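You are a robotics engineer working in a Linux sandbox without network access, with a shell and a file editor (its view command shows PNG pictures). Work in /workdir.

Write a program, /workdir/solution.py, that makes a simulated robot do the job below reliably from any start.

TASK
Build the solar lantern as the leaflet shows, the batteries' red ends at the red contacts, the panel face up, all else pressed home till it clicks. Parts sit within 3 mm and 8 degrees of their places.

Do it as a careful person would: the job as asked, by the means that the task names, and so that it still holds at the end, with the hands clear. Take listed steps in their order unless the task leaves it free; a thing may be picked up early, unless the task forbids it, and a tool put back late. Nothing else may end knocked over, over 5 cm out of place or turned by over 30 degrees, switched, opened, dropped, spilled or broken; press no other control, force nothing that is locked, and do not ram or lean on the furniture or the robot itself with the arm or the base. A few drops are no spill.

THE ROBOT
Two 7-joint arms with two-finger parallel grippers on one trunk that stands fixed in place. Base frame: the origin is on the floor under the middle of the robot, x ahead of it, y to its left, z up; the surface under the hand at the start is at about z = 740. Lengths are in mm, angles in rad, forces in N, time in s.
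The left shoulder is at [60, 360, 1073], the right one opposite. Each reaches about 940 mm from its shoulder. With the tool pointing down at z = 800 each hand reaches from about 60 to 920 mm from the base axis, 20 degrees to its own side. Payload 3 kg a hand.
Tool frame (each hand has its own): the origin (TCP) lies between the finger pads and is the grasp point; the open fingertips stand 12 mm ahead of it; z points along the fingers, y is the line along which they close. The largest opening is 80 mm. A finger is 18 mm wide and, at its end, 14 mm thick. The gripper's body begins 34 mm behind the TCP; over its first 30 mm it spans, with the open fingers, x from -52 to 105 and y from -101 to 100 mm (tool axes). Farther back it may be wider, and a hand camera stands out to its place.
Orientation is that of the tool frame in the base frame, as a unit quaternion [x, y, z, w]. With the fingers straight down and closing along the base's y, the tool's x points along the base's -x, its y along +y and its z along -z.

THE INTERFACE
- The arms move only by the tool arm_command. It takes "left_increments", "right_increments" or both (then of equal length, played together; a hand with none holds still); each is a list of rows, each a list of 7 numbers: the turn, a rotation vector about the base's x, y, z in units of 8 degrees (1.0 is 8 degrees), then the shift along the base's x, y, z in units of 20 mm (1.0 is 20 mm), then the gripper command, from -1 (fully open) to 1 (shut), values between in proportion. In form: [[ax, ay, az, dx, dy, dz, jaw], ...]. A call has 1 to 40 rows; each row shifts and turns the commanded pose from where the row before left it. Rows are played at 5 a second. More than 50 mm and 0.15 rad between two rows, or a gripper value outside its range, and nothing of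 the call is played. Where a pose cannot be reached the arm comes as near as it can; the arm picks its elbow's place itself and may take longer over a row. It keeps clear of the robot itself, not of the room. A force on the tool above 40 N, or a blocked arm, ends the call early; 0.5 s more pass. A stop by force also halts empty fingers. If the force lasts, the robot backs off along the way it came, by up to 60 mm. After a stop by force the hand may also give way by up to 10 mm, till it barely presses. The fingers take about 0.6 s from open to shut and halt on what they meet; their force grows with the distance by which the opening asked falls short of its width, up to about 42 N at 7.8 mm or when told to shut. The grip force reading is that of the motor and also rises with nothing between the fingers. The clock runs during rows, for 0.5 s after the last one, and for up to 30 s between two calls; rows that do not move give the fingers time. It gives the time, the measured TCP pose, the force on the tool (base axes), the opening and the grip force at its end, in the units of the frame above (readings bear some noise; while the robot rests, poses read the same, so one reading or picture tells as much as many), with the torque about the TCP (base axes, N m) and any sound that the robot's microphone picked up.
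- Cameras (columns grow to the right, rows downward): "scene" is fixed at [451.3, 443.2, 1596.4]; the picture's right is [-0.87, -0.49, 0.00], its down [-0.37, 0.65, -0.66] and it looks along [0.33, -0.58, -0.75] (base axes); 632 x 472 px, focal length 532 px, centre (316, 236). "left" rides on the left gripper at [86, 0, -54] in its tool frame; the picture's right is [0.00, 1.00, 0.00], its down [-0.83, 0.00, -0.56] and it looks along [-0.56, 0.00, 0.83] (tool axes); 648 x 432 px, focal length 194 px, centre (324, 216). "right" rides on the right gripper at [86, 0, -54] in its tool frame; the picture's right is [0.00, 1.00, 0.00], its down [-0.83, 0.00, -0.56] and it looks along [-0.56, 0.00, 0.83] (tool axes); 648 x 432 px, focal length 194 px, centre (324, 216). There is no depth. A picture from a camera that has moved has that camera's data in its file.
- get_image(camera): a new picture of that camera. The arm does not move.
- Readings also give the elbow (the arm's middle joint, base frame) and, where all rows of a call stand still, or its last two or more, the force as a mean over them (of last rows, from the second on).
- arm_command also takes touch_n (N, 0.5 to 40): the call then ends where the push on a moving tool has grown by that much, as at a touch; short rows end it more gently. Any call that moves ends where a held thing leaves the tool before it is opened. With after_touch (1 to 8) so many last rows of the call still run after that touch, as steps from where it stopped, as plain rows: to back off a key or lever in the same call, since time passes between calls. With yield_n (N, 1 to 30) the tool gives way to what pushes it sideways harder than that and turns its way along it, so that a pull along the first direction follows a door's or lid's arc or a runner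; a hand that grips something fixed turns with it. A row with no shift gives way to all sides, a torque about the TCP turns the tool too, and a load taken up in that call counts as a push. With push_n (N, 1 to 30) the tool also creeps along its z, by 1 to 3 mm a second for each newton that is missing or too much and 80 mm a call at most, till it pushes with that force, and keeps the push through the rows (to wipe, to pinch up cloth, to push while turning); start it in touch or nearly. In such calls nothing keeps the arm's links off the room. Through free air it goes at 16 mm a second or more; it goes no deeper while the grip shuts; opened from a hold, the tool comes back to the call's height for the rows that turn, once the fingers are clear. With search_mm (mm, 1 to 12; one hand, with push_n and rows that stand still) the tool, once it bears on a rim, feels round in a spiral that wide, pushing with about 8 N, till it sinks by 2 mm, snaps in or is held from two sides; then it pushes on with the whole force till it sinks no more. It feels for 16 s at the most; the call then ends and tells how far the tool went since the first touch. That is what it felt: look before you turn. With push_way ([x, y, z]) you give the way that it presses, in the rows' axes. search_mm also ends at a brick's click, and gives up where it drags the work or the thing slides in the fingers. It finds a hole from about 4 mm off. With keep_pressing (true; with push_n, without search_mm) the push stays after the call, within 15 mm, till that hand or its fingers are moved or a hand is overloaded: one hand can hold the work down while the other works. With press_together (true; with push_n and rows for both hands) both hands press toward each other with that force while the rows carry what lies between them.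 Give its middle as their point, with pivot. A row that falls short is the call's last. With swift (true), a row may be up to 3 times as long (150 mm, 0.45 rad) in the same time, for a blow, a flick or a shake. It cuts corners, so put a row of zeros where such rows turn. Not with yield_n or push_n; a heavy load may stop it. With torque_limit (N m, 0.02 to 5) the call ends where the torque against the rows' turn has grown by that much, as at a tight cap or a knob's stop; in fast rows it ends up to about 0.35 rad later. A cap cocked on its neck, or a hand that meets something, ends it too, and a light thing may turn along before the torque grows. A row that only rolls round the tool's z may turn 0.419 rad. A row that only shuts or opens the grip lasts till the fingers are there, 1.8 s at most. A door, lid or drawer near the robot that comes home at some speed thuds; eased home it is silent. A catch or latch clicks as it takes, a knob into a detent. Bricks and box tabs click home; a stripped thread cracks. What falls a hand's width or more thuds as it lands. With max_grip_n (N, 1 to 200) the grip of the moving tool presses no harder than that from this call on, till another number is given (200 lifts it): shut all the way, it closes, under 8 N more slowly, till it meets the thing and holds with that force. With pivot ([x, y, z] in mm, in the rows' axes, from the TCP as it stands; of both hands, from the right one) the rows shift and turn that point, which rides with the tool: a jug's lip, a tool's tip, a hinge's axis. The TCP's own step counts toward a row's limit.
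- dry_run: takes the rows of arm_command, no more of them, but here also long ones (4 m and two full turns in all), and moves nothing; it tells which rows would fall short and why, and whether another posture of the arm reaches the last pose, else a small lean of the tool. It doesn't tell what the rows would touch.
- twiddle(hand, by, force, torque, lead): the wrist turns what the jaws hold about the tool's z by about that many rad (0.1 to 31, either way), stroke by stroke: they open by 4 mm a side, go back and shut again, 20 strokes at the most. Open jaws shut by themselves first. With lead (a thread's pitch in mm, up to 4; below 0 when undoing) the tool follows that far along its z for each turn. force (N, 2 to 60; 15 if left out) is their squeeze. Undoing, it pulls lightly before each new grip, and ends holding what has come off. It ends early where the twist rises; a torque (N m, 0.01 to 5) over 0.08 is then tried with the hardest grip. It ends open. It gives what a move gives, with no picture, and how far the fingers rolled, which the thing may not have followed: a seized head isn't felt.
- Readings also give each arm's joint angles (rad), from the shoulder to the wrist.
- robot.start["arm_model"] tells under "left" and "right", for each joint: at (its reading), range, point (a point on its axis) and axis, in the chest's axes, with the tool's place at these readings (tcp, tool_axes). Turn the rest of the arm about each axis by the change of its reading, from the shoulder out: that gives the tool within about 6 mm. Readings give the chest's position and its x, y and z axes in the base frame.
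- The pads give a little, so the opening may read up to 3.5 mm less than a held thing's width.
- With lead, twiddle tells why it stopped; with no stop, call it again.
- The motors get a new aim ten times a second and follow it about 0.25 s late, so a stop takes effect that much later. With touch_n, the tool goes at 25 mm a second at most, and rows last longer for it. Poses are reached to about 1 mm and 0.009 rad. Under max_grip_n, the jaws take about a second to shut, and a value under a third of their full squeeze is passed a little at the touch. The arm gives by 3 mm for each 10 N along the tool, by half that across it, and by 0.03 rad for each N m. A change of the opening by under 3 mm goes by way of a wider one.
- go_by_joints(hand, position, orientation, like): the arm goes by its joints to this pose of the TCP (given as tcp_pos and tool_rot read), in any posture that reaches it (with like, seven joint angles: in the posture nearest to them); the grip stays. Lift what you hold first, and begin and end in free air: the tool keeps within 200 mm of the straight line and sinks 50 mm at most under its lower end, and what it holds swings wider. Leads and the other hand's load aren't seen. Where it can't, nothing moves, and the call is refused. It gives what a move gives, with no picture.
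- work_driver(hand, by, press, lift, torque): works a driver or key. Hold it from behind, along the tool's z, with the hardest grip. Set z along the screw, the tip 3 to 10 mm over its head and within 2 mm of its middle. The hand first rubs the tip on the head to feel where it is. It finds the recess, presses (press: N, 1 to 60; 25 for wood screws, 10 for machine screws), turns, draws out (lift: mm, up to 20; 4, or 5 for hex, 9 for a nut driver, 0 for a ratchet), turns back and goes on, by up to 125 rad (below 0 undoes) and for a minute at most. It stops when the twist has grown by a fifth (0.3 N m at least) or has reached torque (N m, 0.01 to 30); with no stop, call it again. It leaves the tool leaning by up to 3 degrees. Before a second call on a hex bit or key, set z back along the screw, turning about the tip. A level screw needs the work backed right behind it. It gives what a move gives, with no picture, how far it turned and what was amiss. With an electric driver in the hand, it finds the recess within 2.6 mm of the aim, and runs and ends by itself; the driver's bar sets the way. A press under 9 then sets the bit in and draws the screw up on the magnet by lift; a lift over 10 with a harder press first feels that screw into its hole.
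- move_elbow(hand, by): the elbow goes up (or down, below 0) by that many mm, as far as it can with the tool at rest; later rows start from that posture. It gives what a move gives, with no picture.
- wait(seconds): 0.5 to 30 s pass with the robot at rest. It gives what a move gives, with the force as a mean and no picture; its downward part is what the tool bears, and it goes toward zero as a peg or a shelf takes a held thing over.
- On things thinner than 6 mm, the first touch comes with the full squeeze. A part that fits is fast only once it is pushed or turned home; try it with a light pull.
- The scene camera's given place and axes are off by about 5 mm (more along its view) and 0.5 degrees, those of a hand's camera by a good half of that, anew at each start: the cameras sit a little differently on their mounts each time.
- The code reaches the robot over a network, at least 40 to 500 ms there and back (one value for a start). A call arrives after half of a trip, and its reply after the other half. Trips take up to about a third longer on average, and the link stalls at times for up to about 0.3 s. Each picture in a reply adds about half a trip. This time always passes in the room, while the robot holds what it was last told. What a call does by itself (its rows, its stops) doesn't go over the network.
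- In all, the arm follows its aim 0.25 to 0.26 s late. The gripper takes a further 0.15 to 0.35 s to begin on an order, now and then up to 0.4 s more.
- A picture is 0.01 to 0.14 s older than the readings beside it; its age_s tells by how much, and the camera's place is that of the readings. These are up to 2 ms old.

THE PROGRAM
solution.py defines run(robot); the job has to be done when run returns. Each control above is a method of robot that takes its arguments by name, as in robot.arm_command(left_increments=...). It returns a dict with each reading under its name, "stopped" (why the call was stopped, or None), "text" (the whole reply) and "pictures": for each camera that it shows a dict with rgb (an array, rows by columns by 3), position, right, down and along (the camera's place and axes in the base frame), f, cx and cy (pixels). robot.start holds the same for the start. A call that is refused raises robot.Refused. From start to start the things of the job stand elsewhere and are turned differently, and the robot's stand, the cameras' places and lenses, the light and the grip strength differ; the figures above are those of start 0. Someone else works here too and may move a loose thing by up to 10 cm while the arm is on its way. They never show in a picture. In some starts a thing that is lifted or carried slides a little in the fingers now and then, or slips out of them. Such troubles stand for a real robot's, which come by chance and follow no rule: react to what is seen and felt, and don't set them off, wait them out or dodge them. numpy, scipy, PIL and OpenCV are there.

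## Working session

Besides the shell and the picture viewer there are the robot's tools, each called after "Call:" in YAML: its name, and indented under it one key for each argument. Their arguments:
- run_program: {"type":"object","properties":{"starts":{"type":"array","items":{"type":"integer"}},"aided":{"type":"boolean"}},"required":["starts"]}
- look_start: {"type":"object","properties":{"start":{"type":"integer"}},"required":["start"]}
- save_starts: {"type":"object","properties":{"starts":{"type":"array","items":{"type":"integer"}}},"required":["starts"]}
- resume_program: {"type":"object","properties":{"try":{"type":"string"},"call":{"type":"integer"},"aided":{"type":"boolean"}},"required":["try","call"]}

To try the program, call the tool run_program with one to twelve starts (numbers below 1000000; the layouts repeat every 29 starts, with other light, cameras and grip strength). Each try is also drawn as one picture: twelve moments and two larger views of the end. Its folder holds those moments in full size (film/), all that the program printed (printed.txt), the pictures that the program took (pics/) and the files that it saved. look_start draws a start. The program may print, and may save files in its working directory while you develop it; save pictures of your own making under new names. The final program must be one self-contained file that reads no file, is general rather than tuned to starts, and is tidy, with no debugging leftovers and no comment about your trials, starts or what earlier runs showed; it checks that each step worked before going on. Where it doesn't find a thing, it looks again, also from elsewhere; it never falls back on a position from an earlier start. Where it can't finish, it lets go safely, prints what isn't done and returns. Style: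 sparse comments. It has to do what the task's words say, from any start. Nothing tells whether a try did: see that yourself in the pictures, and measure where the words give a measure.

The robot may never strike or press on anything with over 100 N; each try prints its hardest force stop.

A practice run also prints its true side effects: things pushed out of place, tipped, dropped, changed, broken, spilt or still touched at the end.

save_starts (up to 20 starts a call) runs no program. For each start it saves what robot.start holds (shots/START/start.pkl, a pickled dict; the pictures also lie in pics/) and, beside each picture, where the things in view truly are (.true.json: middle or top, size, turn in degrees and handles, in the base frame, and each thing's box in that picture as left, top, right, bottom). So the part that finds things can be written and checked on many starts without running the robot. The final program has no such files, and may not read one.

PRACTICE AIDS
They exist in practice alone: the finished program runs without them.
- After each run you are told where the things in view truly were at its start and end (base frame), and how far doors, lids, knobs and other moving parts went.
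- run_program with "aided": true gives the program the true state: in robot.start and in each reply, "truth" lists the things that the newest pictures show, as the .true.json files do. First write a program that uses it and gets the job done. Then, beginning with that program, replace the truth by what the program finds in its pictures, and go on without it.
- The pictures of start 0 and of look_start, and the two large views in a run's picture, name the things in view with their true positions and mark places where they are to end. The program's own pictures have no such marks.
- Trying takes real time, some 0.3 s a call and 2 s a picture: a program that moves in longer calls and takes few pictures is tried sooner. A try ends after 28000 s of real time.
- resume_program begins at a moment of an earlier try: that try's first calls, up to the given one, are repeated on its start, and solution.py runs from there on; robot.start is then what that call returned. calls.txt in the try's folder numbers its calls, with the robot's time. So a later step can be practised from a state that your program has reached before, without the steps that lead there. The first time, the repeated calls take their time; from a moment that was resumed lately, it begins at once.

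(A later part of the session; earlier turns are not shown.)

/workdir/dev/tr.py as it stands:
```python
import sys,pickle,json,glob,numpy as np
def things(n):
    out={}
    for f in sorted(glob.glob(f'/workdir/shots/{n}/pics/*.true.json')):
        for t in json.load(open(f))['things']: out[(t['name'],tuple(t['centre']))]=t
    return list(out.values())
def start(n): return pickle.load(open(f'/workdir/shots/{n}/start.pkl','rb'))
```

```bash
cd /workdir && cat src/c_vision.py
```

```text
# ---------------------------------------------------------------- seeing

MOUNT = pose((86, 0, -54), (0, -34.25, 0)) @ spin(90)
LAST_ROW = 358
FLAT = (20, 20, 0.01, 0.01, 0.01, 20)
STILL = np.zeros((1, 3))


def ramp(v, lo, hi):
    return np.clip((v - lo) / (hi - lo), 0, 1)


class Camera:
    """What is learnt of a hand's camera: the error of its mount and the table's tint in it."""

    def __init__(self):
        self.fix, self.offset, self.count, self.tint = np.eye(4), np.zeros(3), 0, None


class Picture:
    def __init__(self, camera, shot, tcp, robot):
        self.camera, self.robot, self.f = camera, robot, shot['f']
        self.centre = np.array([shot['cx'], shot['cy']]) - 0.5
        self.given = pose(shot['position'])
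        axes = np.stack([shot['right'], shot['down'], shot['along']], 1)
        self.given[:3, :3] = Rotation.from_matrix(axes).as_matrix()
        camera.count += 1
        camera.offset += (tcp - (self.given @ inv(MOUNT))[:3, 3] - camera.offset) / camera.count
        self.image = cv2.GaussianBlur(shot['rgb'][:LAST_ROW, :, :3].astype(np.float32), (0, 0), 0.6)
        self.size = np.array(self.image.shape[1::-1])
        self.maps = self.colour_maps()

    @property
    def T(self):
        T = self.given @ self.camera.fix
        T[:3, 3] += self.camera.offset
        return T

    @property
    def eye(self):
        return self.T[:3, 3]

    def project(self, points):
        q = apply(inv(self.T), points)
        return q[..., :2] / np.maximum(q[..., 2:], 1) * self.f + self.centre

    def rays(self, uv):
        return np.c_[(uv - self.centre) / self.f, np.ones(len(uv))] @ self.T[:3, :3].T

    def inside(self, uv, margin=0):
        return ((uv >= margin) & (uv <= self.size - 1 - margin)).all(-1)

    def colour_maps(self):
        """How far each pixel is of each colour, judged against the table's own colour."""
        log = np.log(self.image + 4)
        tone = np.stack([log[..., 0] - log[..., 1], log[..., 2] - log[..., 1]], -1)
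        light = log.mean(2)
        x, y = np.mgrid[545:900:6, -520:320:6].reshape(2, -1)
        uv = self.project(np.c_[x, y, 0 * x + TABLE])
        u, v = np.round(uv[self.inside(uv)]).astype(int).T
        if self.camera.tint is None:
            self.camera.tint = np.median(tone[v, u], 0)
        tint, level = self.camera.tint, np.median(light)
        for _ in range(3):
            wood = np.linalg.norm(tone[v, u] - tint, axis=1) < 0.04
            if wood.sum() > 50:
                tint, level = np.median(tone[v, u][wood], 0), np.median(light[v, u][wood])
        a, b = np.moveaxis(tone - tint, 2, 0)
        maps = np.zeros((ANY + 1,) + a.shape, np.float32)
        maps[GREEN] = ramp(-a, 0.13, 0.28) * ramp(-b, -0.14, -0.04)
        maps[GOLD] = ramp(-b, 0.1, 0.3) * ramp(a, -0.2, -0.05) * ramp(-b - a, -0.1, 0.05)
        maps[RED] = ramp(a, 0.15, 0.4) * (1 - maps[GOLD])
        maps[BLUE] = ramp(b, 0.2, 0.3) * ramp(-a, 0.06, 0.12)
        plain = 1 - maps.max(0)
        maps[DARK] = plain * ramp(level - light, 0.45, 0.8)
        maps[PALE] = plain * ramp(b, 0.035, 0.075) * ramp(light - level, -1.1, -0.7)
        maps[WOOD] = np.clip(1 - maps.sum(0), 0, 1)
        return maps

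    def read(self, colours, points):
        uv = self.project(points)
        u, v = np.moveaxis(np.clip(np.round(uv), 0, self.size - 1).astype(int), -1, 0)
        return np.where(self.inside(uv), self.maps[colours, v, u], 0.4)

    def hidden(self, points, others):
        return (self.robot.grown(2) + others.grown(0.7)).cast(self.eye, points)[0] < 0.99


def likeness(solids, key, pictures, others, shifts=STILL, count=800):
    """How well the colours agree with the solids at each shift, and how much of them is in view."""
    agree, area = np.zeros((ANY + 1, len(shifts))), np.zeros(ANY + 1)
    share = 0
    for pic in pictures:
        eye = pic.eye
        uv = pic.project(solids.grown(5).corners())
        lo, hi = np.maximum(uv.min(0), -250), np.minimum(uv.max(0), pic.size + 250)
        if (hi < np.maximum(lo + 2, 0)).any() or (lo > pic.size).any():
            continue
        step = max(1.0, np.sqrt((hi - lo).prod() / count))
        uv = np.mgrid[lo[0]:hi[0]:step, lo[1]:hi[1]:step].reshape(2, -1).T
        rays = pic.rays(uv)
        outer = solids.grown(5).cast(eye, eye + rays)[0]
        uv, rays, outer = (a[np.isfinite(outer)] for a in (uv, rays, outer))
        depth, colour = solids.cast(eye, eye + rays)
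        colour[(colour == BLUE) & (unit(rays)[:, 2] > -0.35)] = ANY  # glass mirrors the room at a low angle
        skin = np.isfinite(depth)
        points = eye + rays * np.where(skin, depth, outer)[:, None]
        seen = pic.inside(uv) & ~pic.hidden(points, others)
        halo = seen & np.isinf(solids.grown(1).cast(eye, points)[0]) & ~np.isin(others.cast(eye, points)[1], (key, ANY))
        share = max(share, (seen & skin).sum() / max(skin.sum(), 1))
        use = seen & skin & (colour != ANY) | halo
        values = pic.read(np.where(skin, colour, key)[use], points[use] + shifts[:, None])
        for c in np.unique(colour[use]):
            agree[c] += values[:, colour[use] == c].sum(1) * step ** 2
            area[c] += (colour[use] == c).sum() * step ** 2
    if not area[1:].any():
        return np.zeros(len(shifts)), 0
    mean = agree / np.maximum(area, 1e-9)[:, None]
    weight = np.sqrt(area[1:])
    return weight @ mean[1:] / weight.sum() * (1 - 0.8 * mean[WOOD]), share


def outline(solids, eye, step):
    """Points and directions along the solids' edges, and along the rods' sides as the eye sees them."""
    points, ways = [], []
    for T, half, is_rod in zip(solids.T, solids.half, solids.rod):
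        if is_rod:
            a = np.linspace(0, 2 * np.pi, int(np.clip(2 * np.pi * half[0] / step, 8, 24)), endpoint=False)
            for end in (1, -1) if half[2] > 0.5 else (1,):
                points.append(apply(T, np.c_[np.cos(a), np.sin(a), 0 * a + end] * half))
                ways.append(np.c_[-np.sin(a), np.cos(a), 0 * a] @ T[:3, :3].T)
            o = (eye - T[:3, 3]) @ T[:3, :3]
            a = np.arctan2(o[1], o[0]) + np.array([1, -1]) * np.arccos(min(1, half[0] / (np.hypot(*o[:2]) + 1e-9)))
            lines = [(2, np.c_[np.cos(a), np.sin(a), 0 * a])]
        else:
            lines = [(k, np.insert(SIGNS, k, 0, axis=1)) for k in range(3)]
        for k, starts in lines:
            along = np.linspace(-1, 1, int(min(2 * half[k] / step + 0.65, 30)) + 2)[1:-1]
            q = (starts[:, None] + along[:, None] * np.eye(3)[k]).reshape(-1, 3)
            points.append(apply(T, q * half))
            ways.append(np.tile(T[:3, k], (len(q), 1)))
    return np.concatenate(points), np.concatenate(ways)


def clear_edges(solids, pic, others):
    """The edge points that the picture should show plainly, their normals in it, and on which side the open air is."""
    eye = pic.eye
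    points, ways = outline(solids, eye, 3.5 * np.linalg.norm(solids.T[0, :3, 3] - eye) / pic.f)
    uv = pic.project(points)
    keep = pic.inside(uv, 5) & (solids.grown(-0.04).cast(eye, points)[0] > 0.9995) & ~pic.hidden(points, others)
    points, ways, uv = points[keep], ways[keep], uv[keep]
    normals = unit(pic.project(points + 0.1 * ways) - uv)[:, ::-1] * (1, -1)
    depth = apply(inv(pic.T), points)[:, 2:]
    (t1, c1), (t2, c2), (_, w1), (_, w2) = (
        solids.cast(eye, eye + pic.rays(uv + s * normals) * depth) for s in (0.8, -0.8, 3.5, -3.5))
    crease = (np.abs(1 / t1 + 1 / t2 - 2) > 0.4 / pic.f) & (w1 == c1) & (w2 == c2) & (c1 != WOOD)
    keep = (c1 != c2) | crease
    return points[keep], uv[keep], normals[keep], (1.0 * np.isinf(t1) - np.isinf(t2))[keep]


def find_edges(pic, uv, normals, radius):
    """The offset along each normal to a strong edge near by, and that edge's strength."""
    s = np.arange(-radius - 1, radius + 1.01, 0.25)
    profile = 0
    for side in (-0.7, 0, 0.7):
        q = uv[:, None] + s[:, None] * normals[:, None] + side * (normals[:, None, ::-1] * (1, -1))
        profile = profile + cv2.remap(pic.image, q.astype(np.float32), None, cv2.INTER_CUBIC) / 3
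    slope, s = np.linalg.norm(profile[:, 4:] - profile[:, :-4], axis=2), s[2:-2]
    peak = np.zeros(slope.shape, bool)
    peak[:, 1:-1] = (slope[:, 1:-1] >= slope[:, 2:]) & (slope[:, 1:-1] > slope[:, :-2])
    i = np.clip((slope * peak * np.exp(-0.5 * (s / radius) ** 2)).argmax(1), 1, len(s) - 2)
    k = np.arange(len(uv))
    a, b, c = slope[k, i - 1], slope[k, i], slope[k, i + 1]
    return s[i] + 0.25 * np.clip(0.5 * (a - c) / (a - 2 * b + c - 1e-9), -1, 1), b * peak[k, i]


def fit(things, pictures, others, spread=FLAT, frame=None, camera=None, radii=(4, 2.5, 1.5, 1.5), leeway=1e-3):
    """Moves the things (and corrects the camera, if given) till their edges match the pictures.

    spread tells how far a thing may shift and turn along the frame's axes and about its origin.
    With leeway it may seem a little fatter or nearer in each picture, so that depth comes from crossing views.
    """
    n = 6 * len(things)
    prior = 1 / np.r_[np.tile(spread, len(things)), (3, 3, 3, 0.6, 0.6, 0.6) if camera else np.full(6, 1e-3),
                      leeway * np.tile((0.5, 0.03), len(pictures))] ** 2
    gone = np.zeros(len(prior))
    if camera:
        gone[n:n + 6] = np.r_[camera.fix[:3, 3], turn_between(np.eye(4), camera.fix)]
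    axes = np.eye(3) if frame is None else frame[:3, :3]
    for radius in radii:
        pivots = [t.middle() if frame is None else frame[:3, 3] for t in things]
        rows, offsets = [np.zeros((0, len(prior)))], [np.zeros(0)]
        for (k, thing), (j, pic) in itertools.product(enumerate(things), enumerate(pictures)):
            screens = join(t.solids() for t in things if t is not thing) + others
            points, uv, normals, air = clear_edges(thing.solids(), pic, screens)
            if not len(points):
                continue
            offset, strength = find_edges(pic, uv, normals, radius)
            q = apply(inv(pic.T), points)
            g = np.c_[normals, -(normals * q[:, :2]).sum(1) / q[:, 2]] * pic.f / q[:, 2:]
            way = g @ pic.T[:3, :3].T
            J = np.zeros((len(q), len(prior)))
            J[:, 6 * k:6 * k + 6] = np.c_[way @ axes, np.radians(np.cross(points - pivots[k], way) @ axes)]
            J[:, n:n + 6] = -np.c_[g, np.radians(np.cross(q, g))]
            J[:, n + 6 + 2 * j:n + 8 + 2 * j] = np.c_[air, way @ (thing.middle() - pic.eye)]
            rows.append(J[strength > 6])
            offsets.append(offset[strength > 6])
        J, offset, step = np.vstack(rows), np.concatenate(offsets), np.zeros(len(prior))
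        for scale in (radius, radius / 2, radius / 3, radius / 4, radius / 4):
            weighted = J.T / (1 + ((offset - J @ step) / scale) ** 2)
            step = np.linalg.solve(weighted @ J + np.diag(prior), weighted @ offset - prior * gone)
        gone[:n + 6] += step[:n + 6]
        for thing, pivot, x in zip(things, pivots, step[:n].reshape(-1, 6)):
            thing.put(shifted(turned(thing.T, axes @ x[3:], pivot), axes @ x[:3]))
        if camera:
            camera.fix = camera.fix @ pose(step[n:n + 3], step[n + 3:n + 6])


def edges_met(solids, pictures, others):
    """The share of the edges that the pictures show where they should be."""
    met = []
    for pic in pictures:
        _, uv, normals, _ = clear_edges(solids, pic, others)
        if len(uv):
            offset, strength = find_edges(pic, uv, normals, 1.5)
            met += list((np.abs(offset) < 0.8) & (strength > 6))
    return sum(met) / max(len(met), 12)


def square(reach, step):
    g = np.arange(-round(reach / step), round(reach / step) + 1) * step
    return np.array([(x, y, 0.0) for x in g for y in g])


def cube(reach, step):
    return np.concatenate([square(reach, step) + dz * UP for dz in np.unique(square(reach, step))])


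def best_near(thing, guesses, pictures, others, shifts, rays=800):
    """The likeness and pose of the best match among the guesses and their shifts."""
    best, solids = (0, guesses[0]), thing.solids(np.eye(4))
    for guess in guesses:
        score, share = likeness(solids.moved(guess), thing.kind.key, pictures, others, shifts, rays)
        score = score * min(1, share / 0.5) - 1e-4 * np.linalg.norm(shifts, axis=1)
        if score.max() > best[0]:
            best = (score.max(), shifted(guess, shifts[score.argmax()]))
    return best


def settle(thing, pictures, others, reach=8, spread=FLAT):
    """Fits a thing that is about where it is thought to be; returns how sure the match is."""
    yaws = (0, -4, 4, -8, 8) if thing.kind.period or thing.T[2, 2] < 0.5 else (0,)
    guesses = [turned(thing.T, yaw * UP, thing.middle()) for yaw in yaws]
    thing.put(best_near(thing, guesses, pictures, others, square(reach, reach / 5))[1])
    fit([thing], pictures, others, spread)
    score, share = likeness(thing.solids(), thing.kind.key, pictures, others)
    return score[0] * min(1, share / 0.3) * min(1, 0.4 + edges_met(thing.solids(), pictures, others))


def sureness(thing, pictures, others):
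    """How well a thing's colours and edges agree with the pictures; each that shows enough of it counts alike."""
    solids = thing.solids()
    scores, shares = zip(*(likeness(solids, thing.kind.key, [pic], others) for pic in pictures))
    scores = [(score[0] + edges_met(solids, [pic], others)) / 2 for score, pic in zip(scores, pictures)]
    return np.average(scores, weights=np.minimum(shares, 0.3) + 1e-6)


def in_fingers(part, holder, width, pictures, others):
    """Fits a held part, which may have slid or swung between the pads; returns how sure the match is."""
    axes, before, rough = holder[:3, :3], part.T, []
    pads = box(DARK, 9, width / 2, (-6, 12)).moved(holder)
    coarse, fine = (square(*size)[:, (0, 2, 1)] @ axes.T for size in ((14, 14), (7, 1.75)))
    for swing, slide in itertools.product(np.arange(-30, 31, 3 if part.kind is POST else 7.5), coarse):
        T = shifted(turned(before, swing * axes[:, 1], holder[:3, 3]), slide)
        solids = part.solids(T)
        score = sum(likeness(solids, part.kind.key, [pic], others, fine, 250)[0] for pic in pictures)
        T = shifted(T, fine[score.argmax()])
        rough.append((score.max() * (part.solids(T).gap(pads) < 1), T))
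    best = (-1, before)
    for T in [before] + [T for _, T in sorted(rough, key=lambda r: -r[0])[:5]]:
        part.put(T)
        for _ in range(1 if T is before else 2):
            fit([part], pictures, others, (1.5, 0.7, 1.5, 0.4, 2, 0.4), holder, leeway=1)
        sure = sureness(part, pictures, others) + 0.04 * (T is before)
        if sure > best[0] and (T is before or part.solids().gap(pads) < 0):
            best = (sure, part.T)
    part.put(best[1])
    return best[0]


def on_table(points):
    return (np.abs(points[..., :2] - (790, -100)) < (270, 520)).all(-1)


def seeds(colour, height, pictures, others, cell=50):
    """Places where unexplained pixels of a colour lie, each with the picture that shows most of them."""
    found = {}
    for pic in pictures:
        v, u = np.nonzero(pic.maps[colour, ::2, ::2] > 0.5)
        rays = pic.rays(2.0 * np.c_[u, v])
        rays = rays[rays[:, 2] < -0.25]
        points = pic.eye + rays * ((height - pic.eye[2]) / rays[:, 2:])
        points = points[on_table(points)]
        t, behind = others.grown(4).cast(pic.eye, points)
        points = points[(t > 0.95) & ~np.isin(behind, (colour, ANY)) & np.isinf(pic.robot.grown(3).cast(pic.eye, points)[0])]
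        cells, counts = np.unique(np.round(points[:, :2] / cell).astype(int), axis=0, return_counts=True)
        for c, count in zip(map(tuple, cells), counts):
            if count >= 3 and count > found.get(c, (0,))[0]:
                found[c] = (count, pic)
    return [(np.array(c) * cell, pic) for c, (_, pic) in found.items()]


def hunt(thing, lies, pictures, others, reach=np.inf):
    """Looks within reach of its old place for a thing that lies in one of the given ways; returns how sure the find is."""
    rough, old = [], thing.middle()
    for T in lies:
        period = thing.kind.period if T[2, 2] > 0.5 else 360
        solids = thing.solids(T)
        spot = solids.T[solids.colour == thing.kind.hint, :3, 3].mean(0)
        for place, pic in seeds(thing.kind.hint, spot[2], pictures, others):
            if np.linalg.norm(place - old[:2]) > reach + 90:
                continue
            guesses = [pose(np.r_[place, spot[2]], yaw * UP) @ shifted(T, -spot) for yaw in range(0, period or 1, 15)]
            rough.append(best_near(thing, guesses, [pic], NOTHING, square(35, 7), 300) + (pic,))
    best, tried = (0, thing.T), []
    for score, T, pic in sorted(rough, key=lambda r: -r[0]):
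        if len(tried) == 6 or score < 0.2:
            break
        if any(np.abs(T - other)[:3].max() < 0.1 for other in tried) or thing.solids(T).gap(others) < -12:
            continue
        tried.append(T)
        thing.put(T)
        settle(thing, [pic], others)
        sure = settle(thing, pictures, others, reach=4)
        if sure > best[0] and thing.solids().gap(others) > -4 and np.linalg.norm(thing.middle() - old) < reach:
            best = (sure, thing.T)
    thing.put(best[1])
    return best[0]


def strays(kind, pictures, others):
    """Places in space where the pictures agree on a part's colours, unexplained by known things; the likeliest first."""
    points = np.mgrid[520:1040:5, -600:420:5, TABLE + 2:TABLE + 160:5].reshape(3, -1).T
    votes, colours = np.zeros(len(points)), np.setdiff1d(kind.solids.colour, ANY)
    for pic in pictures:
        uv = np.mgrid[0:pic.size[0]:2, 0:pic.size[1]:2].reshape(2, -1).T
        rays, known = pic.rays(uv), others.grown(1) + pic.robot.grown(3)
        depth, colour = map(np.concatenate, zip(*(known.cast(pic.eye, pic.eye + r) for r in np.array_split(rays, 60))))
        table = (rays[:, 2] < 0) & on_table(pic.eye + rays * (TABLE - pic.eye[2]) / (rays[:, 2:] + 1e-9))
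        vote = np.full(len(uv), -0.7)
        for c in colours:
            shown = cv2.dilate(pic.maps[c], np.ones((3, 3)))[uv[:, 1], uv[:, 0]] > 0.5
            expected = np.isin(colour, (c, ANY)) | ~table & np.isinf(depth)
            expected = cv2.dilate(expected.reshape((pic.size + 1) // 2).astype(np.uint8), np.ones((3, 3))).ravel()
            vote[shown] = np.maximum(vote, (1 - expected) * (1 if c == kind.hint else 0.7))[shown]
        q, away = pic.project(points), apply(inv(pic.T), points)[:, 2]
        seen = np.nonzero(pic.inside(q, 1) & (away > 20))[0]
        pixel = (np.round(q[seen] / 2) @ ((pic.size[1] + 1) // 2, 1)).astype(int)
        votes[seen] += vote[pixel] * (away[seen] < depth[pixel] + 3)
    points, votes, places = points[votes > 1.2], votes[votes > 1.2] ** 3, []
    size = np.linalg.norm(np.ptp(kind.solids.corners(), axis=0)) / 2
    while len(points) and len(places) < 3:
        tops = points[np.argsort(-votes)[:2000:max(1, min(len(points), 2000) // 100)]]
        near = np.linalg.norm(tops[:, None] - points, axis=2) < size
        near = near[(near @ votes).argmax()]
        places.append(np.average(points[near], axis=0, weights=votes[near]))
        far = np.linalg.norm(points - places[-1], axis=1) > size + 10
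        points, votes = points[far & ~near], votes[far & ~near]
    return places


def attitudes(kind):
    """Turns all round, about 15 degrees apart, without those that look alike."""
    rolls = range(0, 90, 15) if kind.period in (90, 180) else [0]
    for lean in range(0, 91 if kind is POST else 181, 15):
        for yaw in np.linspace(0, 360, max(1, round(24 * np.sin(np.radians(lean)))), endpoint=False):
            T = spin(yaw) @ pose(turn=(0, lean, 0))
            yield from [T @ inv(ON_SIDE)] if kind is BATTERY else (T @ spin(roll) for roll in rolls)


def tumbled(part, place, guesses, pictures, others):
    """Finds how a part lies about a place, in any attitude or as guessed; returns how sure the find is."""
    def room(T):
        gap = min(part.solids(T).gap(others, 10), part.solids(T).lowest() - TABLE)
        nested = T[2, 2] > 0.9 and any(distance(T, guess) < 20 for guess in guesses)
        return max(gap, 0) if nested else gap

    middle = inv(pose(apply(inv(part.T), part.middle())))
    turns = [np.zeros(3), *np.eye(3), *-np.eye(3)]
    poses = [pose(place) @ T @ middle for T in attitudes(part.kind)]
    ranked = [best_near(part, [T], pictures, others, cube(18, 6), 120) for T in poses]
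    for count, size in ((40, 9), (20, 6), (12, 4), (8, 2)):
        ranked.sort(key=lambda r: 0.4 * ramp(-room(r[1]), size / 2, size / 2 + 12) - r[0])
        ranked = [best_near(part, [turned(T, size * turn, (T @ inv(middle))[:3, 3]) for turn in turns], pictures, others,
                            cube(size, size / 2), 300) for _, T in ranked[:count]]
    best = (0, part.T)
    for T in guesses + [T for _, T in ranked]:
        part.put(T)
        for _ in range(2):
            fit([part], pictures, others, (3, 3, 3, 4, 4, 4), leeway=0.5)
        sure = sureness(part, pictures, others) - 0.3 * ramp(room(part.T), 2, 8) - 0.6 * ramp(-room(part.T), 2, 8)
        if sure > best[0]:
            best = (sure, part.T)
    part.put(best[1])
    return best[0]


def read_lines(panel, pictures):
    """Turns the panel's pose by a quarter if the bright lines on its face run the other way."""
    grid, contrast = square(17, 0.5) + 3 * UP, np.zeros(2)
    for pic in pictures:
        face = cv2.remap(pic.image.mean(2), pic.project(apply(panel.T, grid)).astype(np.float32).reshape(69, 69, 2),
                         None, cv2.INTER_LINEAR)
        contrast += [np.median(np.abs(np.diff(np.median(face, axis)))) for axis in (0, 1)]
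    if contrast[0] > contrast[1]:
        panel.put(panel.T @ spin(90))


def taper(end, pictures):
    """Over what length a post's colour fades out at one end, as seen from the side: longer at its pointed top."""
    along, across = np.mgrid[-5:14:0.5, -7:7.1:0.5][..., None]
    lengths, weights = [3.0], [1e-9]
    for pic in pictures:
        ray = end[:3, 3] - pic.eye
        side = np.cross(end[:3, 2], unit(ray))
        uv = pic.project(end[:3, 3] + along * end[:3, 2] + across * unit(side))
        if pic.inside(uv).all():
            _, green, blue = cv2.split(cv2.remap(pic.image, uv.astype(np.float32), None, cv2.INTER_CUBIC))
            yellow = (green - blue) / (green + 4)
            width = np.maximum(yellow - np.median(yellow[:3]), 0).sum(1)
            width /= width[-8:].mean() + 1e-9
            lengths.append((ramp(width, 0.1, 0.3) * ramp(-width, -0.9, -0.7)).sum() / 2)
            weights.append((side @ side) ** 3 / (ray @ ray) * (width[-8:].min() > 0.5))
    return np.average(lengths, weights=weights)


def read_point(post, guesses, pictures):
    """Turns the post's pose end for end if its point is at the other end."""
    axis = post.T[:3, 2]
    known = [G[:3, 2] @ axis for G in guesses
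             if abs(G[:3, 2] @ axis) > 0.9 and np.linalg.norm(apply(G, 59 * UP) - post.middle()) < 30]
    if known[0] < 0 if known else taper(post.T, pictures) > taper(post.T @ OTHER_END, pictures):
        post.put(post.T @ OTHER_END)


def find_leaflet(pictures):
    """The leaflet stands at the back and faces the robot; its lower border shows against the table."""
    def wood(T, inset, shifts):
        border = ([(x, 0, inset) for x in range(-195, 196, 26)]
                  + [(side * (210 - inset), 0, z) for side in (1, -1) for z in range(20, 100, 10)])
        return sum(pic.read(WOOD, apply(T @ EASEL, border) + shifts[:, None]).sum(1) for pic in pictures)

    best = pose((950, -80, TABLE), (0, 0, -90))
    for reach, step, turn in ((240, 16, 30), (20, 4, 5), (5, 1, 1)):
        shifts, inset = square(reach, step), max(step, 3)
        guesses = [best @ spin(yaw) for yaw in np.linspace(-turn, turn, 13)]
        scores = np.array([wood(T, -inset, shifts) - wood(T, inset, shifts) for T in guesses])
        i, j = np.unravel_index(scores.argmax(), scores.shape)
        best = shifted(guesses[i], shifts[j])
    return Thing(LEAFLET, best)
```

```bash
cd /workdir && cat dev/ed.py dev/lib.py dev/debug.py dev/pl.sh; cat dev/sm.py
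```

```text
def sub(path, a, b, n=1):
    path = '/workdir/' + path
    s=open(path).read(); assert s.count(a)>=1, (path,a); open(path,'w').write(s.replace(a,b) if n==0 else s.replace(a,b,n))
def cut(path, start, end, new):
    path = '/workdir/' + path
    s=open(path).read(); i=s.index(start); j=len(s) if end is None else s.index(end,i+1); open(path,'w').write(s[:i]+new+s[j:])
A,B,C,D,P,J=('src/'+n+'.py' for n in ('a_geom','b_shapes','c_vision','d_arm','e_plan','f_job'))
import sys,time; sys.path.insert(0,'/workdir/dev')
import glob
for f in sorted(glob.glob('/workdir/src/[a-y]_*.py')): exec(compile(open(f).read(),f,'exec'))
from view import sheet,crop
from tr import *
np.set_printoptions(suppress=True,precision=2,linewidth=200)
NAMES={'lantern foot':FOOT,'lantern solar panel':PANEL,'red-ended battery':BATTERY,'lamp unit':LAMP,'opal shade':SHADE,'corner post':POST,'lantern roof':ROOF,'panel frame':FRAME,'post holder':HOLDER,'parts rest':REST,'leaflet':LEAFLET}
def tool_of(s,h):
    T=pose(s[h+'_tcp_pos']); T[:3,:3]=Rotation.from_quat(s[h+'_tool_rot']).as_matrix(); return T
def picture(cam,shot,s,h):
    p=Picture(cam,shot,np.array(s[h+'_tcp_pos']),join(gripper(s[k+'_grip_width']).moved(tool_of(s,k)) for k in HANDS)[np.arange(18)!=(7 if h=='left' else 16)]); p.rgb=shot['rgb']; return p
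def yaw_of(T): return np.degrees(np.arctan2(T[1,0],T[0,0]))
def draw(pic,things,others=NOTHING,c=None,half=None,size=500,k=2,tag=''):
    if c is None: o=np.zeros(2); im=cv2.resize(pic.rgb,None,fx=k,fy=k,interpolation=cv2.INTER_CUBIC); sh=.5
    else:
        u=pic.project(np.array(c)[None])[0]; r=half*pic.f/apply(inv(pic.T),c)[2]; k=size/2/r; o=u-r; sh=0
        im=cv2.warpAffine(pic.rgb,np.array([[k,0,-o[0]*k],[0,k,-o[1]*k]]),(size,size),flags=cv2.INTER_CUBIC)
    for t in things:
        P,uv,n,_=clear_edges(t.solids(),pic,others+join(x.solids() for x in things if x is not t))
        for q in (uv+sh-o)*k-sh: cv2.circle(im,(int(q[0]*16),int(q[1]*16)),16,(255,0,255),-1,cv2.LINE_AA,4)
    cv2.putText(im,tag,(5,20),0,0.6,(255,0,255),2)
    return im
KINDS={k.name:k for k in NAMES.values()}
def shots(run):
    S=pickle.load(open(f'/workdir/runs/{run}/shots.pkl','rb')); return S
def rebuild(s):
    s=dict(s); s['rgb']=cv2.imdecode(s['rgb'],cv2.IMREAD_UNCHANGED)
    cam=Camera(); cam.tint=s['tint']; p=picture(cam,s,s['state'],s['cam']); cam.fix=s['fix'].copy(); cam.offset=s['offset'].copy(); cam.count=50
    p.robot=gripper(s['state'][s['cam']+'_grip_width']).moved(tool_of(s['state'],s['cam']))[:-2]+join(gripper(s['state'][k+'_grip_width']).moved(tool_of(s['state'],k)) for k in HANDS if k!=s['cam'])
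    p.tag=s['tag']; p.truth=s['truth']; p.tool=tool_of(s['state'],s['cam']); p.state=s['state']
    p.things=[Thing(KINDS[n],T.copy()) for n,T,c,h in s['things']]; p.held=None
    for t,(n,T,c,h) in zip(p.things,s['things']):
        if c is not None: t.ride(p.things[c])
        if h: p.held=t
    return p
def oth(p,*ths):
    out=[t for th in ths for t in th.family()]
    return join(t.kind.solids.moved(t.T) for t in p.things if t not in out)
def near(p,kind,to=None):
    to=p.tool[:3,3] if to is None else to
    return min((t for t in p.things if t.kind is kind),key=lambda t:np.linalg.norm(t.middle()[:2]-to[:2]))
def dims(make,par,groups,free_pose=(1,1,0,0,0,1),radii=(4,3,2,1.5,1.5,1.5),quiet=False):
    """groups: list of [T, [(pic,others),...], free_pose?]; fits par and each T."""
    keys=list(par); par=dict(par)
    for radius in radii:
        S0=make(par); dS=[make({**par,k:par[k]+.01}) for k in keys]; rows=[]; offs=[]; n=len(keys)+6*len(groups)
        for gi,g in enumerate(groups):
            T=g[0]
            for pic,others in g[1]:
                W=S0.moved(T); P,uv,N,_=clear_edges(W,pic,others)
                if not len(P): continue
                q=np.einsum('mji,mnj->mni',W.T[:,:3,:3],P[None]-W.T[:,None,:3,3])/W.half[:,None]
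                aq=np.abs(q); srt=np.sort(aq,2)
                rad=np.hypot(q[...,0],q[...,1])
                e=np.where(W.rod[:,None],np.abs(rad-1)+np.maximum(aq[...,2]-1,0)*5,np.abs(srt[...,2]-1)+np.abs(srt[...,1]-1))
                own=e.argmin(0); qq=q[own,np.arange(len(P))]
                off,st=find_edges(pic,uv,N,radius)
                c=apply(inv(pic.T),P); gg=np.c_[N,-(N*c[:,:2]).sum(1)/c[:,2]]*pic.f/c[:,2:]; way=gg@pic.T[:3,:3].T
                J=np.zeros((len(P),n))
                for k,S in enumerate(dS):
                    M=S.moved(T); P2=np.einsum('nij,nj->ni',M.T[own,:3,:3],qq*M.half[own])+M.T[own,:3,3]
                    J[:,k]=((P2-P)/.01*way).sum(1)
                J[:,len(keys)+6*gi:len(keys)+6*gi+6]=np.c_[way,np.radians(np.cross(P-T[:3,3],way))]*np.array(g[2] if len(g)>2 else free_pose)
                rows.append(J[st>6]); offs.append(off[st>6])
        J=np.vstack(rows); off=np.concatenate(offs); x=np.zeros(n)
        for sc in (radius,radius/2,radius/3,radius/4,radius/4):
            Wt=J.T/(1+((off-J@x)/sc)**2); H=Wt@J+np.eye(n)*.5; x=np.linalg.solve(H,Wt@off)
        for k,key in enumerate(keys): par[key]+=x[k]
        for gi,g in enumerate(groups):
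            d=x[len(keys)+6*gi:][:6]; g[0]=shifted(turned(g[0],d[3:],g[0][:3,3]),d[:3])
    sd=np.sqrt(np.diag(np.linalg.inv(H)))*.4
    print('med',np.median(abs(off-J@x)).round(2),len(off),' '.join(f'{k}={par[k]:.2f}±{s:.2f}' for k,s in zip(keys,sd)))
    if not quiet:
        for g in groups: print('   ',g[0][:3,3],round(yaw_of(g[0]),1))
    return par
class FakeRobot:
    class Refused(Exception): pass
    def __init__(s,st): s.start=st
    def dry_run(s,**k): return {'text':'ok'}
def mkjob(p):
    job=Job(FakeRobot(p.state)); job.things=p.things; job.foot=next(t for t in p.things if t.kind is FOOT); job.park=lambda arm:None
    used=[inv(job.foot.T)@t.T for t in job.foot.load]
    job.steps=[s for s in STEPS if not any(np.linalg.norm(s[1][:3,3]-u[:3,3])<1 for u in used)]
    return job


# ======== practice-only wrapper
import pickle, time, traceback
np.set_printoptions(suppress=True, precision=1, linewidth=220)
_NAMES = {'lantern foot': FOOT, 'lantern solar panel': PANEL, 'red-ended battery': BATTERY, 'lamp unit': LAMP, 'opal shade': SHADE, 'corner post': POST, 'lantern roof': ROOF, 'panel frame': FRAME, 'post holder': HOLDER, 'parts rest': REST}
_MID = {FOOT: 16.5, PANEL: 1.5, BATTERY: 7, LAMP: 34, SHADE: 36, POST: 59, ROOF: 13.5, FRAME: 8.5, HOLDER: 12.5, REST: 7.5}
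_shots, _dbg = [], {'tag': '', 'truth': None, 'job': None, 't0': time.time()}
def _yaw(T): return np.degrees(np.arctan2(T[1, 0], T[0, 0]))
def _log(*a): print(f"[{_dbg['job'].link.state['time']:.0f}|{time.time() - _dbg['t0']:.0f}]", *a, flush=True)
def _err(th):
    c = apply(th.T, (0, 0, _MID.get(th.kind, 0))); s = f"{th.kind.name} at {c} yaw {_yaw(th.T):.1f} tilt {np.degrees(np.arccos(min(1, th.T[2, 2]))):.1f}"
    tt = [t for t in _dbg['truth'] or [] if _NAMES.get(t['name']) is th.kind]
    if tt:
        t = min(tt, key=lambda t: np.linalg.norm(c - t['centre'])); per = th.kind.period or 1e-6
        s += f" ERR {c - t['centre']} yaw {(_yaw(th.T) - t['yaw'] + per / 2) % per - per / 2:.1f} truetilt {t['tilt']}"
    return s
def _wrap(cls, name, after=None, tag=True):
    f = getattr(cls, name) if cls else globals()[name]
    def g(*a, **k):
        old = _dbg['tag']
        if tag: _dbg['tag'] = name
        try: r = f(*a, **k)
        except Trouble as e:
            if not getattr(e, 'said', 0): _log('TROUBLE in', name, e); e.said = 1
            raise
        finally: _dbg['tag'] = old
        if after: after(r, *a, **k)
        return r
    setattr(cls, name, g) if cls else globals().__setitem__(name, g)
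class _Spy:
    def __init__(s, r): s._r = r; s.n = 0
    def __getattr__(s, k):
        v = getattr(s._r, k)
        if k in ('start', 'Refused'): return v
        def g(**kw):
            rep = v(**kw); s.n += 1
            if k == 'get_image':
                _dbg['truth'] = rep.get('truth'); _dbg['shot'] = dict(rep['pictures'][kw['camera']])
            if k == 'dry_run' and 'fall short' in rep['text']: _log('dry', rep['text'][:200])
            if k == 'arm_command':
                h = [x for x in HANDS if x + '_increments' in kw][0]; o = {a: b for a, b in kw.items() if 'incr' not in a and a != 'push_way'}
                if o or rep.get('heard') or rep['stopped']:
                    _log(f"   #{s.n} {h[0]} {o} at {rep[h + '_tcp_pos']} F {rep[h + '_wrist_force']} w {rep[h + '_grip_width']} {rep.get('heard') or ''} {(rep['stopped'] or '').replace('the force on the tool changed by as much as was asked', 'touch')[:70 if 'as much as' not in (rep['stopped'] or '') else 38]}")
            return rep
        return g
def _looked(pic, job, arm):
    s = _dbg['shot']; s.update(tag=f"{len(_shots)}_{_dbg['tag']}", cam=arm.hand, truth=_dbg['truth'], fix=arm.camera.fix.copy(), offset=arm.camera.offset.copy(), tint=arm.camera.tint,
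        state={k: v for k, v in job.link.state.items() if k not in ('pictures', 'text', 'truth', 'arm_model')}, call=job.link.robot.n,
        things=[(t.kind.name, t.T.copy(), job.things.index(t.carrier) if t.carrier else None, any(a.held is t for a in job.arms)) for t in job.things])
    s['rgb'] = cv2.imencode('.png', s['rgb'])[1]; _shots.append(s)
_wrap(Job, 'look', _looked, tag=False)
def _surveyed(r, job):
    for a in job.arms: _log('fix', a.hand, a.camera.fix[:3, 3], turn_between(np.eye(4), a.camera.fix) * 10, a.camera.offset)
    for t in job.things:
        if not t.carrier: _log('  ', _err(t))
_wrap(Job, 'survey', _surveyed)
_wrap(Job, 'choose', lambda r, job, *a: _log('NOPLAN') if r is None else _log(f"PLAN {r.part.kind.name} {r.arm.hand} last={r.seat is not None} cost {r.cost:.1f} lean {tilt(r.part.T @ r.grasp):.0f} then {tilt(r.goal @ r.grasp):.0f} tilted {tilt(r.goal @ DOWN):.0f} to {r.goal[:3, 3]} call {job.link.robot.n}"))
_wrap(Job, 'locate', lambda r, job, th, *a: th.carrier or _log(f"  pic {len(_shots) - 1} sure {_dbg.get('sure', 0):.2f}", _err(th)), tag=False)
_wrap(None, 'settle', lambda r, *a, **k: _dbg.__setitem__('sure', r), tag=False)
_wrap(None, 'hunt', lambda r, th, *a, **k: _dbg['tag'] not in ('survey', 'calibrate') and _log(f'  hunt {r:.2f}', _err(th)), tag=False)
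_wrap(None, 'tumbled', lambda r, th, place, *a, **k: _log(f'  tumbled {r:.2f} pic {len(_shots) - 1} from {place}', _err(th)), tag=False)
_wrap(Job, 'retrieve', lambda r, job, th, *a: _log('  RETRIEVED', _err(th)))
_wrap(Job, 'rake', lambda r, job, th: _log('  RAKED', r))
_wrap(Arm, 'unfold', lambda r, arm, T: _log('  UNFOLD', arm.hand, arm.state[arm.hand + '_joint angles']), tag=False)
_wrap(None, 'in_fingers', lambda r, *a, **k: _dbg.__setitem__('held', r), tag=False)
_wrap(Job, 'measure', lambda r, job, plan, *a, **k: (arm := plan.arm, _log(f"  pic {len(_shots) - 1} foot {_dbg.get('sure', 0):.2f}", _err(job.foot)[5:]), _log(f"     held {_dbg['held']:.2f} w {arm.width} slid {(inv(arm.grasp) @ _dbg['grasp'])[:3, 3]} {turn_between(np.eye(4), inv(arm.grasp) @ _dbg['grasp'])}", _err(arm.held))), tag=False)
_wrap(Job, 'take', lambda r, job, plan: _dbg.__setitem__('grasp', plan.arm.grasp), tag=False)
_wrap(Job, 'watch', lambda r, job, plan: _log('  watch', [(h.T[:3, 3], round(heading(h.T)), round(tilt(h.T))) for h in r[1:]], 'worker', round(heading(plan.arm.T))), tag=False)
_wrap(None, 'sureness', lambda r, *a, **k: _dbg.__setitem__('ness', r), tag=False)
_wrap(Job, 'confirm', lambda r, job, plan, arms: _log(f"  CONFIRM {r} clicked False sure {_dbg['ness']:.2f} misfit {plan.part.misfit(job.target(plan)):.1f}", _err(plan.part)), tag=False)
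_wrap(Job, 'fill', lambda r, job: _log(f'FILLED {job.foot.load[-1].kind.name} snaps {job.link.snaps} pops {job.link.pops}'), tag=False)
_th = Job.thumb
def _th2(job, part, force): _log('THUMB', part.kind.name, force); _th(job, part, force)
Job.thumb = _th2
for _n in _EXTRA: _wrap(Job, _n)
_run, _init = run, Job.__init__
def _init2(job, robot): _dbg['job'] = job; _init(job, robot)
Job.__init__ = _init2
def run(robot):
    try: _run(_Spy(robot))
    except Exception: traceback.print_exc(file=__import__('sys').stdout)
    finally:
        pickle.dump(_shots, open('shots.pkl', 'wb')); _log('END pictures', len(_shots), 'calls', _dbg['job'].link.robot.n); print(' ' * 3000 + '.')
_mv, _fl, _aims = Arm.move, Arm.feel, []
def _mv2(arm, *goals, **k):
    _mv(arm, *goals, **k)
    _aims.append(('move', _dbg['tag'], arm.hand, arm.held and arm.held.kind.name, goals[-1], arm.T, arm.aim, arm.doubt, k.get('step', 42)))
def _fl2(arm, length, force, step, way=-UP):
    a = arm.aim; r = _fl(arm, length, force, step, way)
    _aims.append(('touch' if r else 'feel', _dbg['tag'], arm.hand, arm.held and arm.held.kind.name, shifted(a, length * way), arm.T, arm.aim, arm.doubt, step)); return r
Arm.move, Arm.feel = _mv2, _fl2
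_run3 = run
def run(robot):
    try: _run3(robot)
    finally: pickle.dump(_aims, open('aims.pkl', 'wb'))
#!/bin/bash
# pl.sh run : the log without tracebacks
grep -v -E '^  (File|  )|^ *\.?$|^Traceback' /workdir/runs/$1/printed.txt | sed -e 's/ truetilt 0$//' -e 's/ tilt 0.0 / /' -e "s/, 'yield_n': 2//" -e 's/stopped in row [0-9]* ([a-z]* hand): //' -e 's/  */ /g' | cut -c1-${2:-170}
import sys,re,glob
import numpy as np
def nums(s): return [float(x) for x in re.findall(r'-?\d+\.?\d*',s)]
for d in sorted(glob.glob(f'/workdir/runs/{sys.argv[1]}*')):
    out=[]
    for l in open(d+'/printed.txt'):
        l=re.sub(r' +',' ',l.rstrip()); snd=''.join({'snap':'*','pop':'p','thud':'T'}[w] for w in re.findall(r'\b(snap|pop|thud)\b',l))
        if 'NOPLAN' in l or 'RAKED' in l or 'DEVDROP' in l: out.append(' '+' '.join(l.split()[1:3]).replace('DEVDROP','DD'))
        elif 'PLAN' in l:
            m=re.search(r'\[(\d+)\|.*PLAN (\w+ ?\w*?) (left|right) last=(\w+) cost (\S+) lean (\d+ then \d+ tilted \d+).*call (\d+)',l)
            nm={'solar panel':'PV','panel frame':'FR'}.get(m[2],m[2][:2].upper())
            out.append(f"\n  #{m[7]} {nm} {m[3][0]}{'' if m[4]=='True' else ' RELAY'} {m[6].replace(' then ','>').replace(' tilted 0','').replace(' tilted ',' t')}°" if len(sys.argv)>2 else f" |{nm}{m[3][0]}{'' if m[4]=='True' else 'R'}")
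        elif ' held ' in l and ' slid [' in l:
            sl=nums(re.search(r'slid (.*?)\] [a-z]',l)[1]); e=re.search(r'ERR \[(.*?)\]',l); su=float(re.search(r'held (\S+)',l)[1])
            if su<0.58: out.append(f' s{su}')
            if max(abs(sl[0]),abs(sl[2]))>3.5 or abs(sl[4])>4: 
                t=f" slid({sl[0]:.0f},{sl[2]:.0f},{sl[4]:.0f}°)"
                if t not in out[-2:]: out.append(t)
            if e and np.abs(nums(e[1])).max()>2.2: out.append(' E('+','.join(f'{x:.0f}' for x in nums(e[1]))+')')
        elif 'watch []' in l: out.append(' NOWATCH')
        elif 'left the' in l or 'held thing' in l: out.append(' {DROP '+re.search(r'#\d+',l)[0]+snd+'}')
        elif "'touch_n': 4}" in l and 'touch;' not in l and not snd: pass
        elif 'touch_n' in l: out.append(('t' if out and out[-1][-1] in 't*pP' else ' t')+snd)
        elif 'push_n' in l:
            if "'push_n': 1," not in l or snd: out.append('P'+snd)
        elif re.search(r' #\d+ ',l) and (snd or 'stopped' in l): out.append(' {'+re.search(r'#\d+',l)[0]+snd+(' STOP' if 'stopped' in l else '')+'}')
        elif 'THUMB' in l: out.append(' ['+l.split('THUMB ')[1][:5]+']')
        elif 'CONFIRM' in l:
            m=re.search(r'CONFIRM (\w+) clicked (\w+) sure (\S+) misfit (\S+)',l); out.append(f" C({m[1][0]},{m[3]},{m[4]})")
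        elif 'TROUBLE' in l: out.append(' !'+l[l.index('TROUBLE')+11:][:50]+'!')
        elif ' hunt ' in l:
            m=re.search(r'hunt (\S+) (\w+ ?\w?)',l); out.append(f' h({m[2]} {m[1]})')
        elif 'tumbled' in l: out.append(' tu'+re.search(r'tumbled (\S+)',l)[1])
        elif 'RETRIEVED' in l: out.append(' FOUND('+re.sub(r'.*? tilt (\S+)(?: ERR)?',r'\1',l)[:50]+')')
        elif 'UNFOLD' in l: out.append(' U')
        elif 'PULL ' in l: out.append(' PULL '+re.search(r'PULL (\[.*?\])',l)[1]+str(re.findall(r"foot', (\d+)",l)))
        elif 'Error' in l or l.startswith('Not done') or 'Refused' in l: out.append(' '+l[:150])
        elif 'END' in l: out.append(' END '+l.split(']')[0][1:])
    s=re.sub(r't{3,}',lambda m:f't{len(m[0])}',''.join(out))
    print(d.split('/')[-1],s[:int(__import__("os").environ.get("N",1500))])
```

```bash
cd /workdir && dev/pl.sh 036_start48 200 | sed -n 1,75p
```

```text
[50|115] fix left [-0.6 1.6 3.2] [ 0.7 0. -4.6] [ 0.1 -0.2 0.7]
[50|115] fix right [-2.7 2.2 3.2] [-1. 0.5 3.4] [-1.9 -0.1 -0.5]
[50|115] leaflet at [ 946. -172.2 740. ] yaw -85.5 tilt 0.0
[50|115] foot at [775.8 -90.1 756.5] yaw -86.2 tilt 0.0
[50|115] parts rest at [612.4 9.9 747.5] yaw -100.5 tilt 0.0
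[50|115] shade at [692.4 175.7 776. ] yaw 2.0 tilt 0.0
[50|115] lamp unit at [815.8 97.4 774. ] yaw 14.0 tilt 0.0
[50|115] roof at [ 728.6 -289.1 753.5] yaw 12.4 tilt 0.0
[50|115] panel frame at [ 732.7 -427.5 748.5] yaw 55.6 tilt 0.0
[50|115] post holder at [ 848.8 -295.7 752.5] yaw 79.8 tilt 0.0
[50|127] PLAN battery right last=True cost 4.9 lean 0 then 0 tilted 0 to [790.8 -89.1 760. ] call 25
[67|135] pic 10 sure 0.92 parts rest at [610.6 9.1 747.5] yaw -100.4 tilt 0.0
[70|141] pic 11 sure 0.88 parts rest at [609.7 9. 747.5] yaw -100.9 tilt 0.0
[73|145] #31 r {'touch_n': 4} at [613.4, 22.5, 763.3] F [-0.9, 0.0, 0.5] w 30.2 
[85|166] pic 12 sure 0.89 foot at [774.3 -89.2 756.5] yaw -86.3 tilt 0.0
[85|168] dry left hand would fall short: row 8 (row 8: the arm would meet the other arm; short by 33.0 mm and 0.035 rad; no clear posture reaches the last pose from here; it does with the tool turned 
[92|178] watch [(array([636.9, -52.9, 864.9]), -15, 40)] worker 94
[92|183] pic 14 foot 0.87 at [774.3 -89.2 756.5] yaw -86.2 tilt 0.0
[92|183] held 0.85 w 12.9 slid [ 0.5 -0.4 -1.4] [ 0. -0.2 -0.4] battery at [791.3 -91. 817.1] yaw -86.0 tilt 0.0
[96|190] pic 16 foot 0.86 at [774.3 -89.2 756.5] yaw -86.2 tilt 0.0
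[96|190] held 0.85 w 12.9 slid [ 0.6 -0.2 -1.3] [ 0. 0. -0.3] battery at [789.7 -88.2 789.3] yaw -86.1 tilt 0.2
[99|200] #46 r {'touch_n': 3} at [788.8, -87.5, 778.6] F [1.4, -0.1, -0.6] w 12.9 touch;
[104|201] #47 r {'push_n': 12} at [788.8, -87.4, 778.4] F [-0.5, -3.8, 3.5] w 12.9 
[105|204] #48 r {'push_n': 20} at [788.8, -87.4, 777.6] F [-1.0, -1.7, 5.8] w 12.9 
[106|207] #49 r {'push_n': 1} at [788.3, -87.5, 777.6] F [0.4, -0.5, 0.5] w 12.9 
[112|215] CONFIRM True clicked False sure 0.86 misfit 4.7 battery at [788.9 -88.2 771.6] yaw -87.1 tilt 0.2
[120|220] THUMB battery 8
[120|220] THUMB battery 8
[120|220] THUMB battery 8
Not done: a click is missing after the battery
[120|220] FILLED battery snaps 1 pops 0
[120|221] PLAN battery right last=True cost 7.5 lean 10 then 10 tilted 0 to [758.9 -90.3 760. ] call 56
[125|227] pic 19 sure 0.95 parts rest at [609.6 10.1 747.5] yaw -100.7 tilt 0.0
[128|231] pic 20 sure 0.93 parts rest at [609.5 9.8 747.5] yaw -100.6 tilt 0.0
[130|234] #62 r {'touch_n': 4} at [619.0, 68.7, 765.6] F [-0.4, -0.1, -0.5] w 30.0 
[142|248] pic 21 sure 0.92 foot at [774. -89.6 756.5] yaw -86.2 tilt 0.0
[142|250] dry left hand would fall short: row 7, 8 (row 7: the arm would meet the other arm; short by 54.0 mm and 0.07 rad; another posture of the arm reaches the last pose)
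[151|260] watch [(array([507.9, -94.4, 864.5]), 0, 40)] worker 94
[151|264] pic 23 foot 0.90 at [774. -89.4 756.5] yaw -86.2 tilt 0.0
[151|264] held 0.84 w 12.8 slid [-0.2 -0.2 -0.6] [0. 1.5 0.1] battery at [759. -89.9 818.6] yaw -86.4 tilt 1.3
[156|273] pic 25 foot 0.84 at [774.1 -89.4 756.5] yaw -86.2 tilt 0.0
[156|273] held 0.83 w 12.8 slid [ 0.1 -0.3 -0.3] [-0. 1.6 0.2] battery at [759.8 -88.7 790.7] yaw -86.4 tilt 0.3
[159|278] #78 r {'touch_n': 3} at [759.3, -89.5, 784.4] F [0.0, -0.5, -1.1] w 12.8 touch; 
[162|282] #79 r {'push_n': 12} at [759.1, -89.5, 776.6] F [-2.4, -2.9, 10.6] w 12.8 snap 
[164|285] #80 r {'push_n': 1} at [758.9, -89.6, 776.6] F [2.5, 1.5, 1.6] w 12.8 
[177|295] FILLED battery snaps 2 pops 0
[185|303] UNFOLD right [-0.129, -0.414, -0.187, 2.662, -0.098, 0.887, -0.237]
[185|303] PLAN lamp unit left last=True cost 7.8 lean 20 then 20 tilted 0 to [774.1 -89.4 756. ] call 88
[191|309] pic 26 sure 0.97 lamp unit at [814.1 95.3 774. ] yaw 14.1 tilt 0.0
[193|313] pic 27 sure 0.96 lamp unit at [814.7 95.5 774. ] yaw 13.8 tilt 0.0
[196|317] #94 l {'touch_n': 4} at [813.7, 94.7, 798.8] F [-0.2, 0.1, -0.1] w 38.0 
[212|337] hunt 0.55 post holder at [ 852.5 -296.4 752.5] yaw 80.0 tilt 0.0
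[212|337] pic 28 sure 0.88 foot at [773.2 -89. 756.5] yaw -85.3 tilt 0.0
[220|346] watch [(array([ 724.2, -280.9, 864.8]), 75, 20)] worker -11
[220|351] pic 30 foot 0.84 at [773.2 -89. 756.5] yaw -85.3 tilt 0.0
[220|351] held 0.89 w 16.9 slid [0.1 0.3 0.2] [ 0.5 -0.1 -0.4] lamp unit at [775.5 -87.8 837.7] yaw 4.3 tilt 0.6
[224|360] pic 32 foot 0.84 at [773.6 -89. 756.5] yaw -85.2 tilt 0.0
[224|360] held 0.86 w 16.9 slid [-0.7 0.6 0.4] [ 0.7 -0.1 -0.5] lamp unit at [773. -89.7 818.9] yaw 4.7 tilt 0.3
[228|369] #113 l {'touch_n': 3} at [772.1, -90.5, 816.7] F [0.2, 0.2, -0.3] w 16.9 touch; 
[233|375] #114 l {'push_n': 15} at [773.3, -88.9, 812.3] F [-0.1, 2.5, 13.5] w 16.9 snap 
[235|379] #115 l {'push_n': 1} at [773.0, -88.6, 812.4] F [-1.1, 0.4, 1.1] w 16.9 
[248|388] FILLED lamp unit snaps 3 pops 0
[254|394] PLAN shade right last=True cost 7.6 lean 15 then 15 tilted 0 to [773.6 -89. 782. ] call 122
[261|402] pic 33 sure 0.94 shade at [693. 174.8 776. ] yaw 0.6 tilt 0.0
[264|406] hunt 0.81 shade at [645. 131.4 776. ] yaw -3.4 tilt 0.0
[264|406] pic 34 sure 0.00 shade at [645. 131.4 776. ] yaw -3.4 tilt 0.0
[264|407] PLAN shade right last=True cost 2.2 lean 0 then 0 tilted 0 to [773.6 -89. 782. ] call 127
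[268|410] pic 35 sure 0.81 shade at [646.1 131.1 776. ] yaw -3.3 tilt 0.0
[270|414] pic 36 sure 0.83 shade at [646.3 131. 776. ] yaw -3.4 tilt 0.0
[272|417] #133 r {'touch_n': 4} at [645.0, 130.2, 799.8] F [0.3, -0.7, 0.2] w 69.8 
[286|429] pic 37 sure 0.86 foot at [773. -88.7 756.5] yaw -85.9 tilt 0.0
[294|439] watch [(array([773.2, 70.6, 900.1]), -90, 40)] worker 5
[294|444] pic 39 foot 0.84 at [773.1 -88.6 756.5] yaw -85.8 tilt 0.0
[294|444] held 0.75 w 53.3 slid [-0.4 -0.1 -0.3] [-0.2 -0.1 0. ] shade at [774.1 -90. 882.6] yaw 4.7 tilt 0.3
[298|451] pic 41 foot 0.86 at [773. -88.8 756.5] yaw -86.0 tilt 0.0
```

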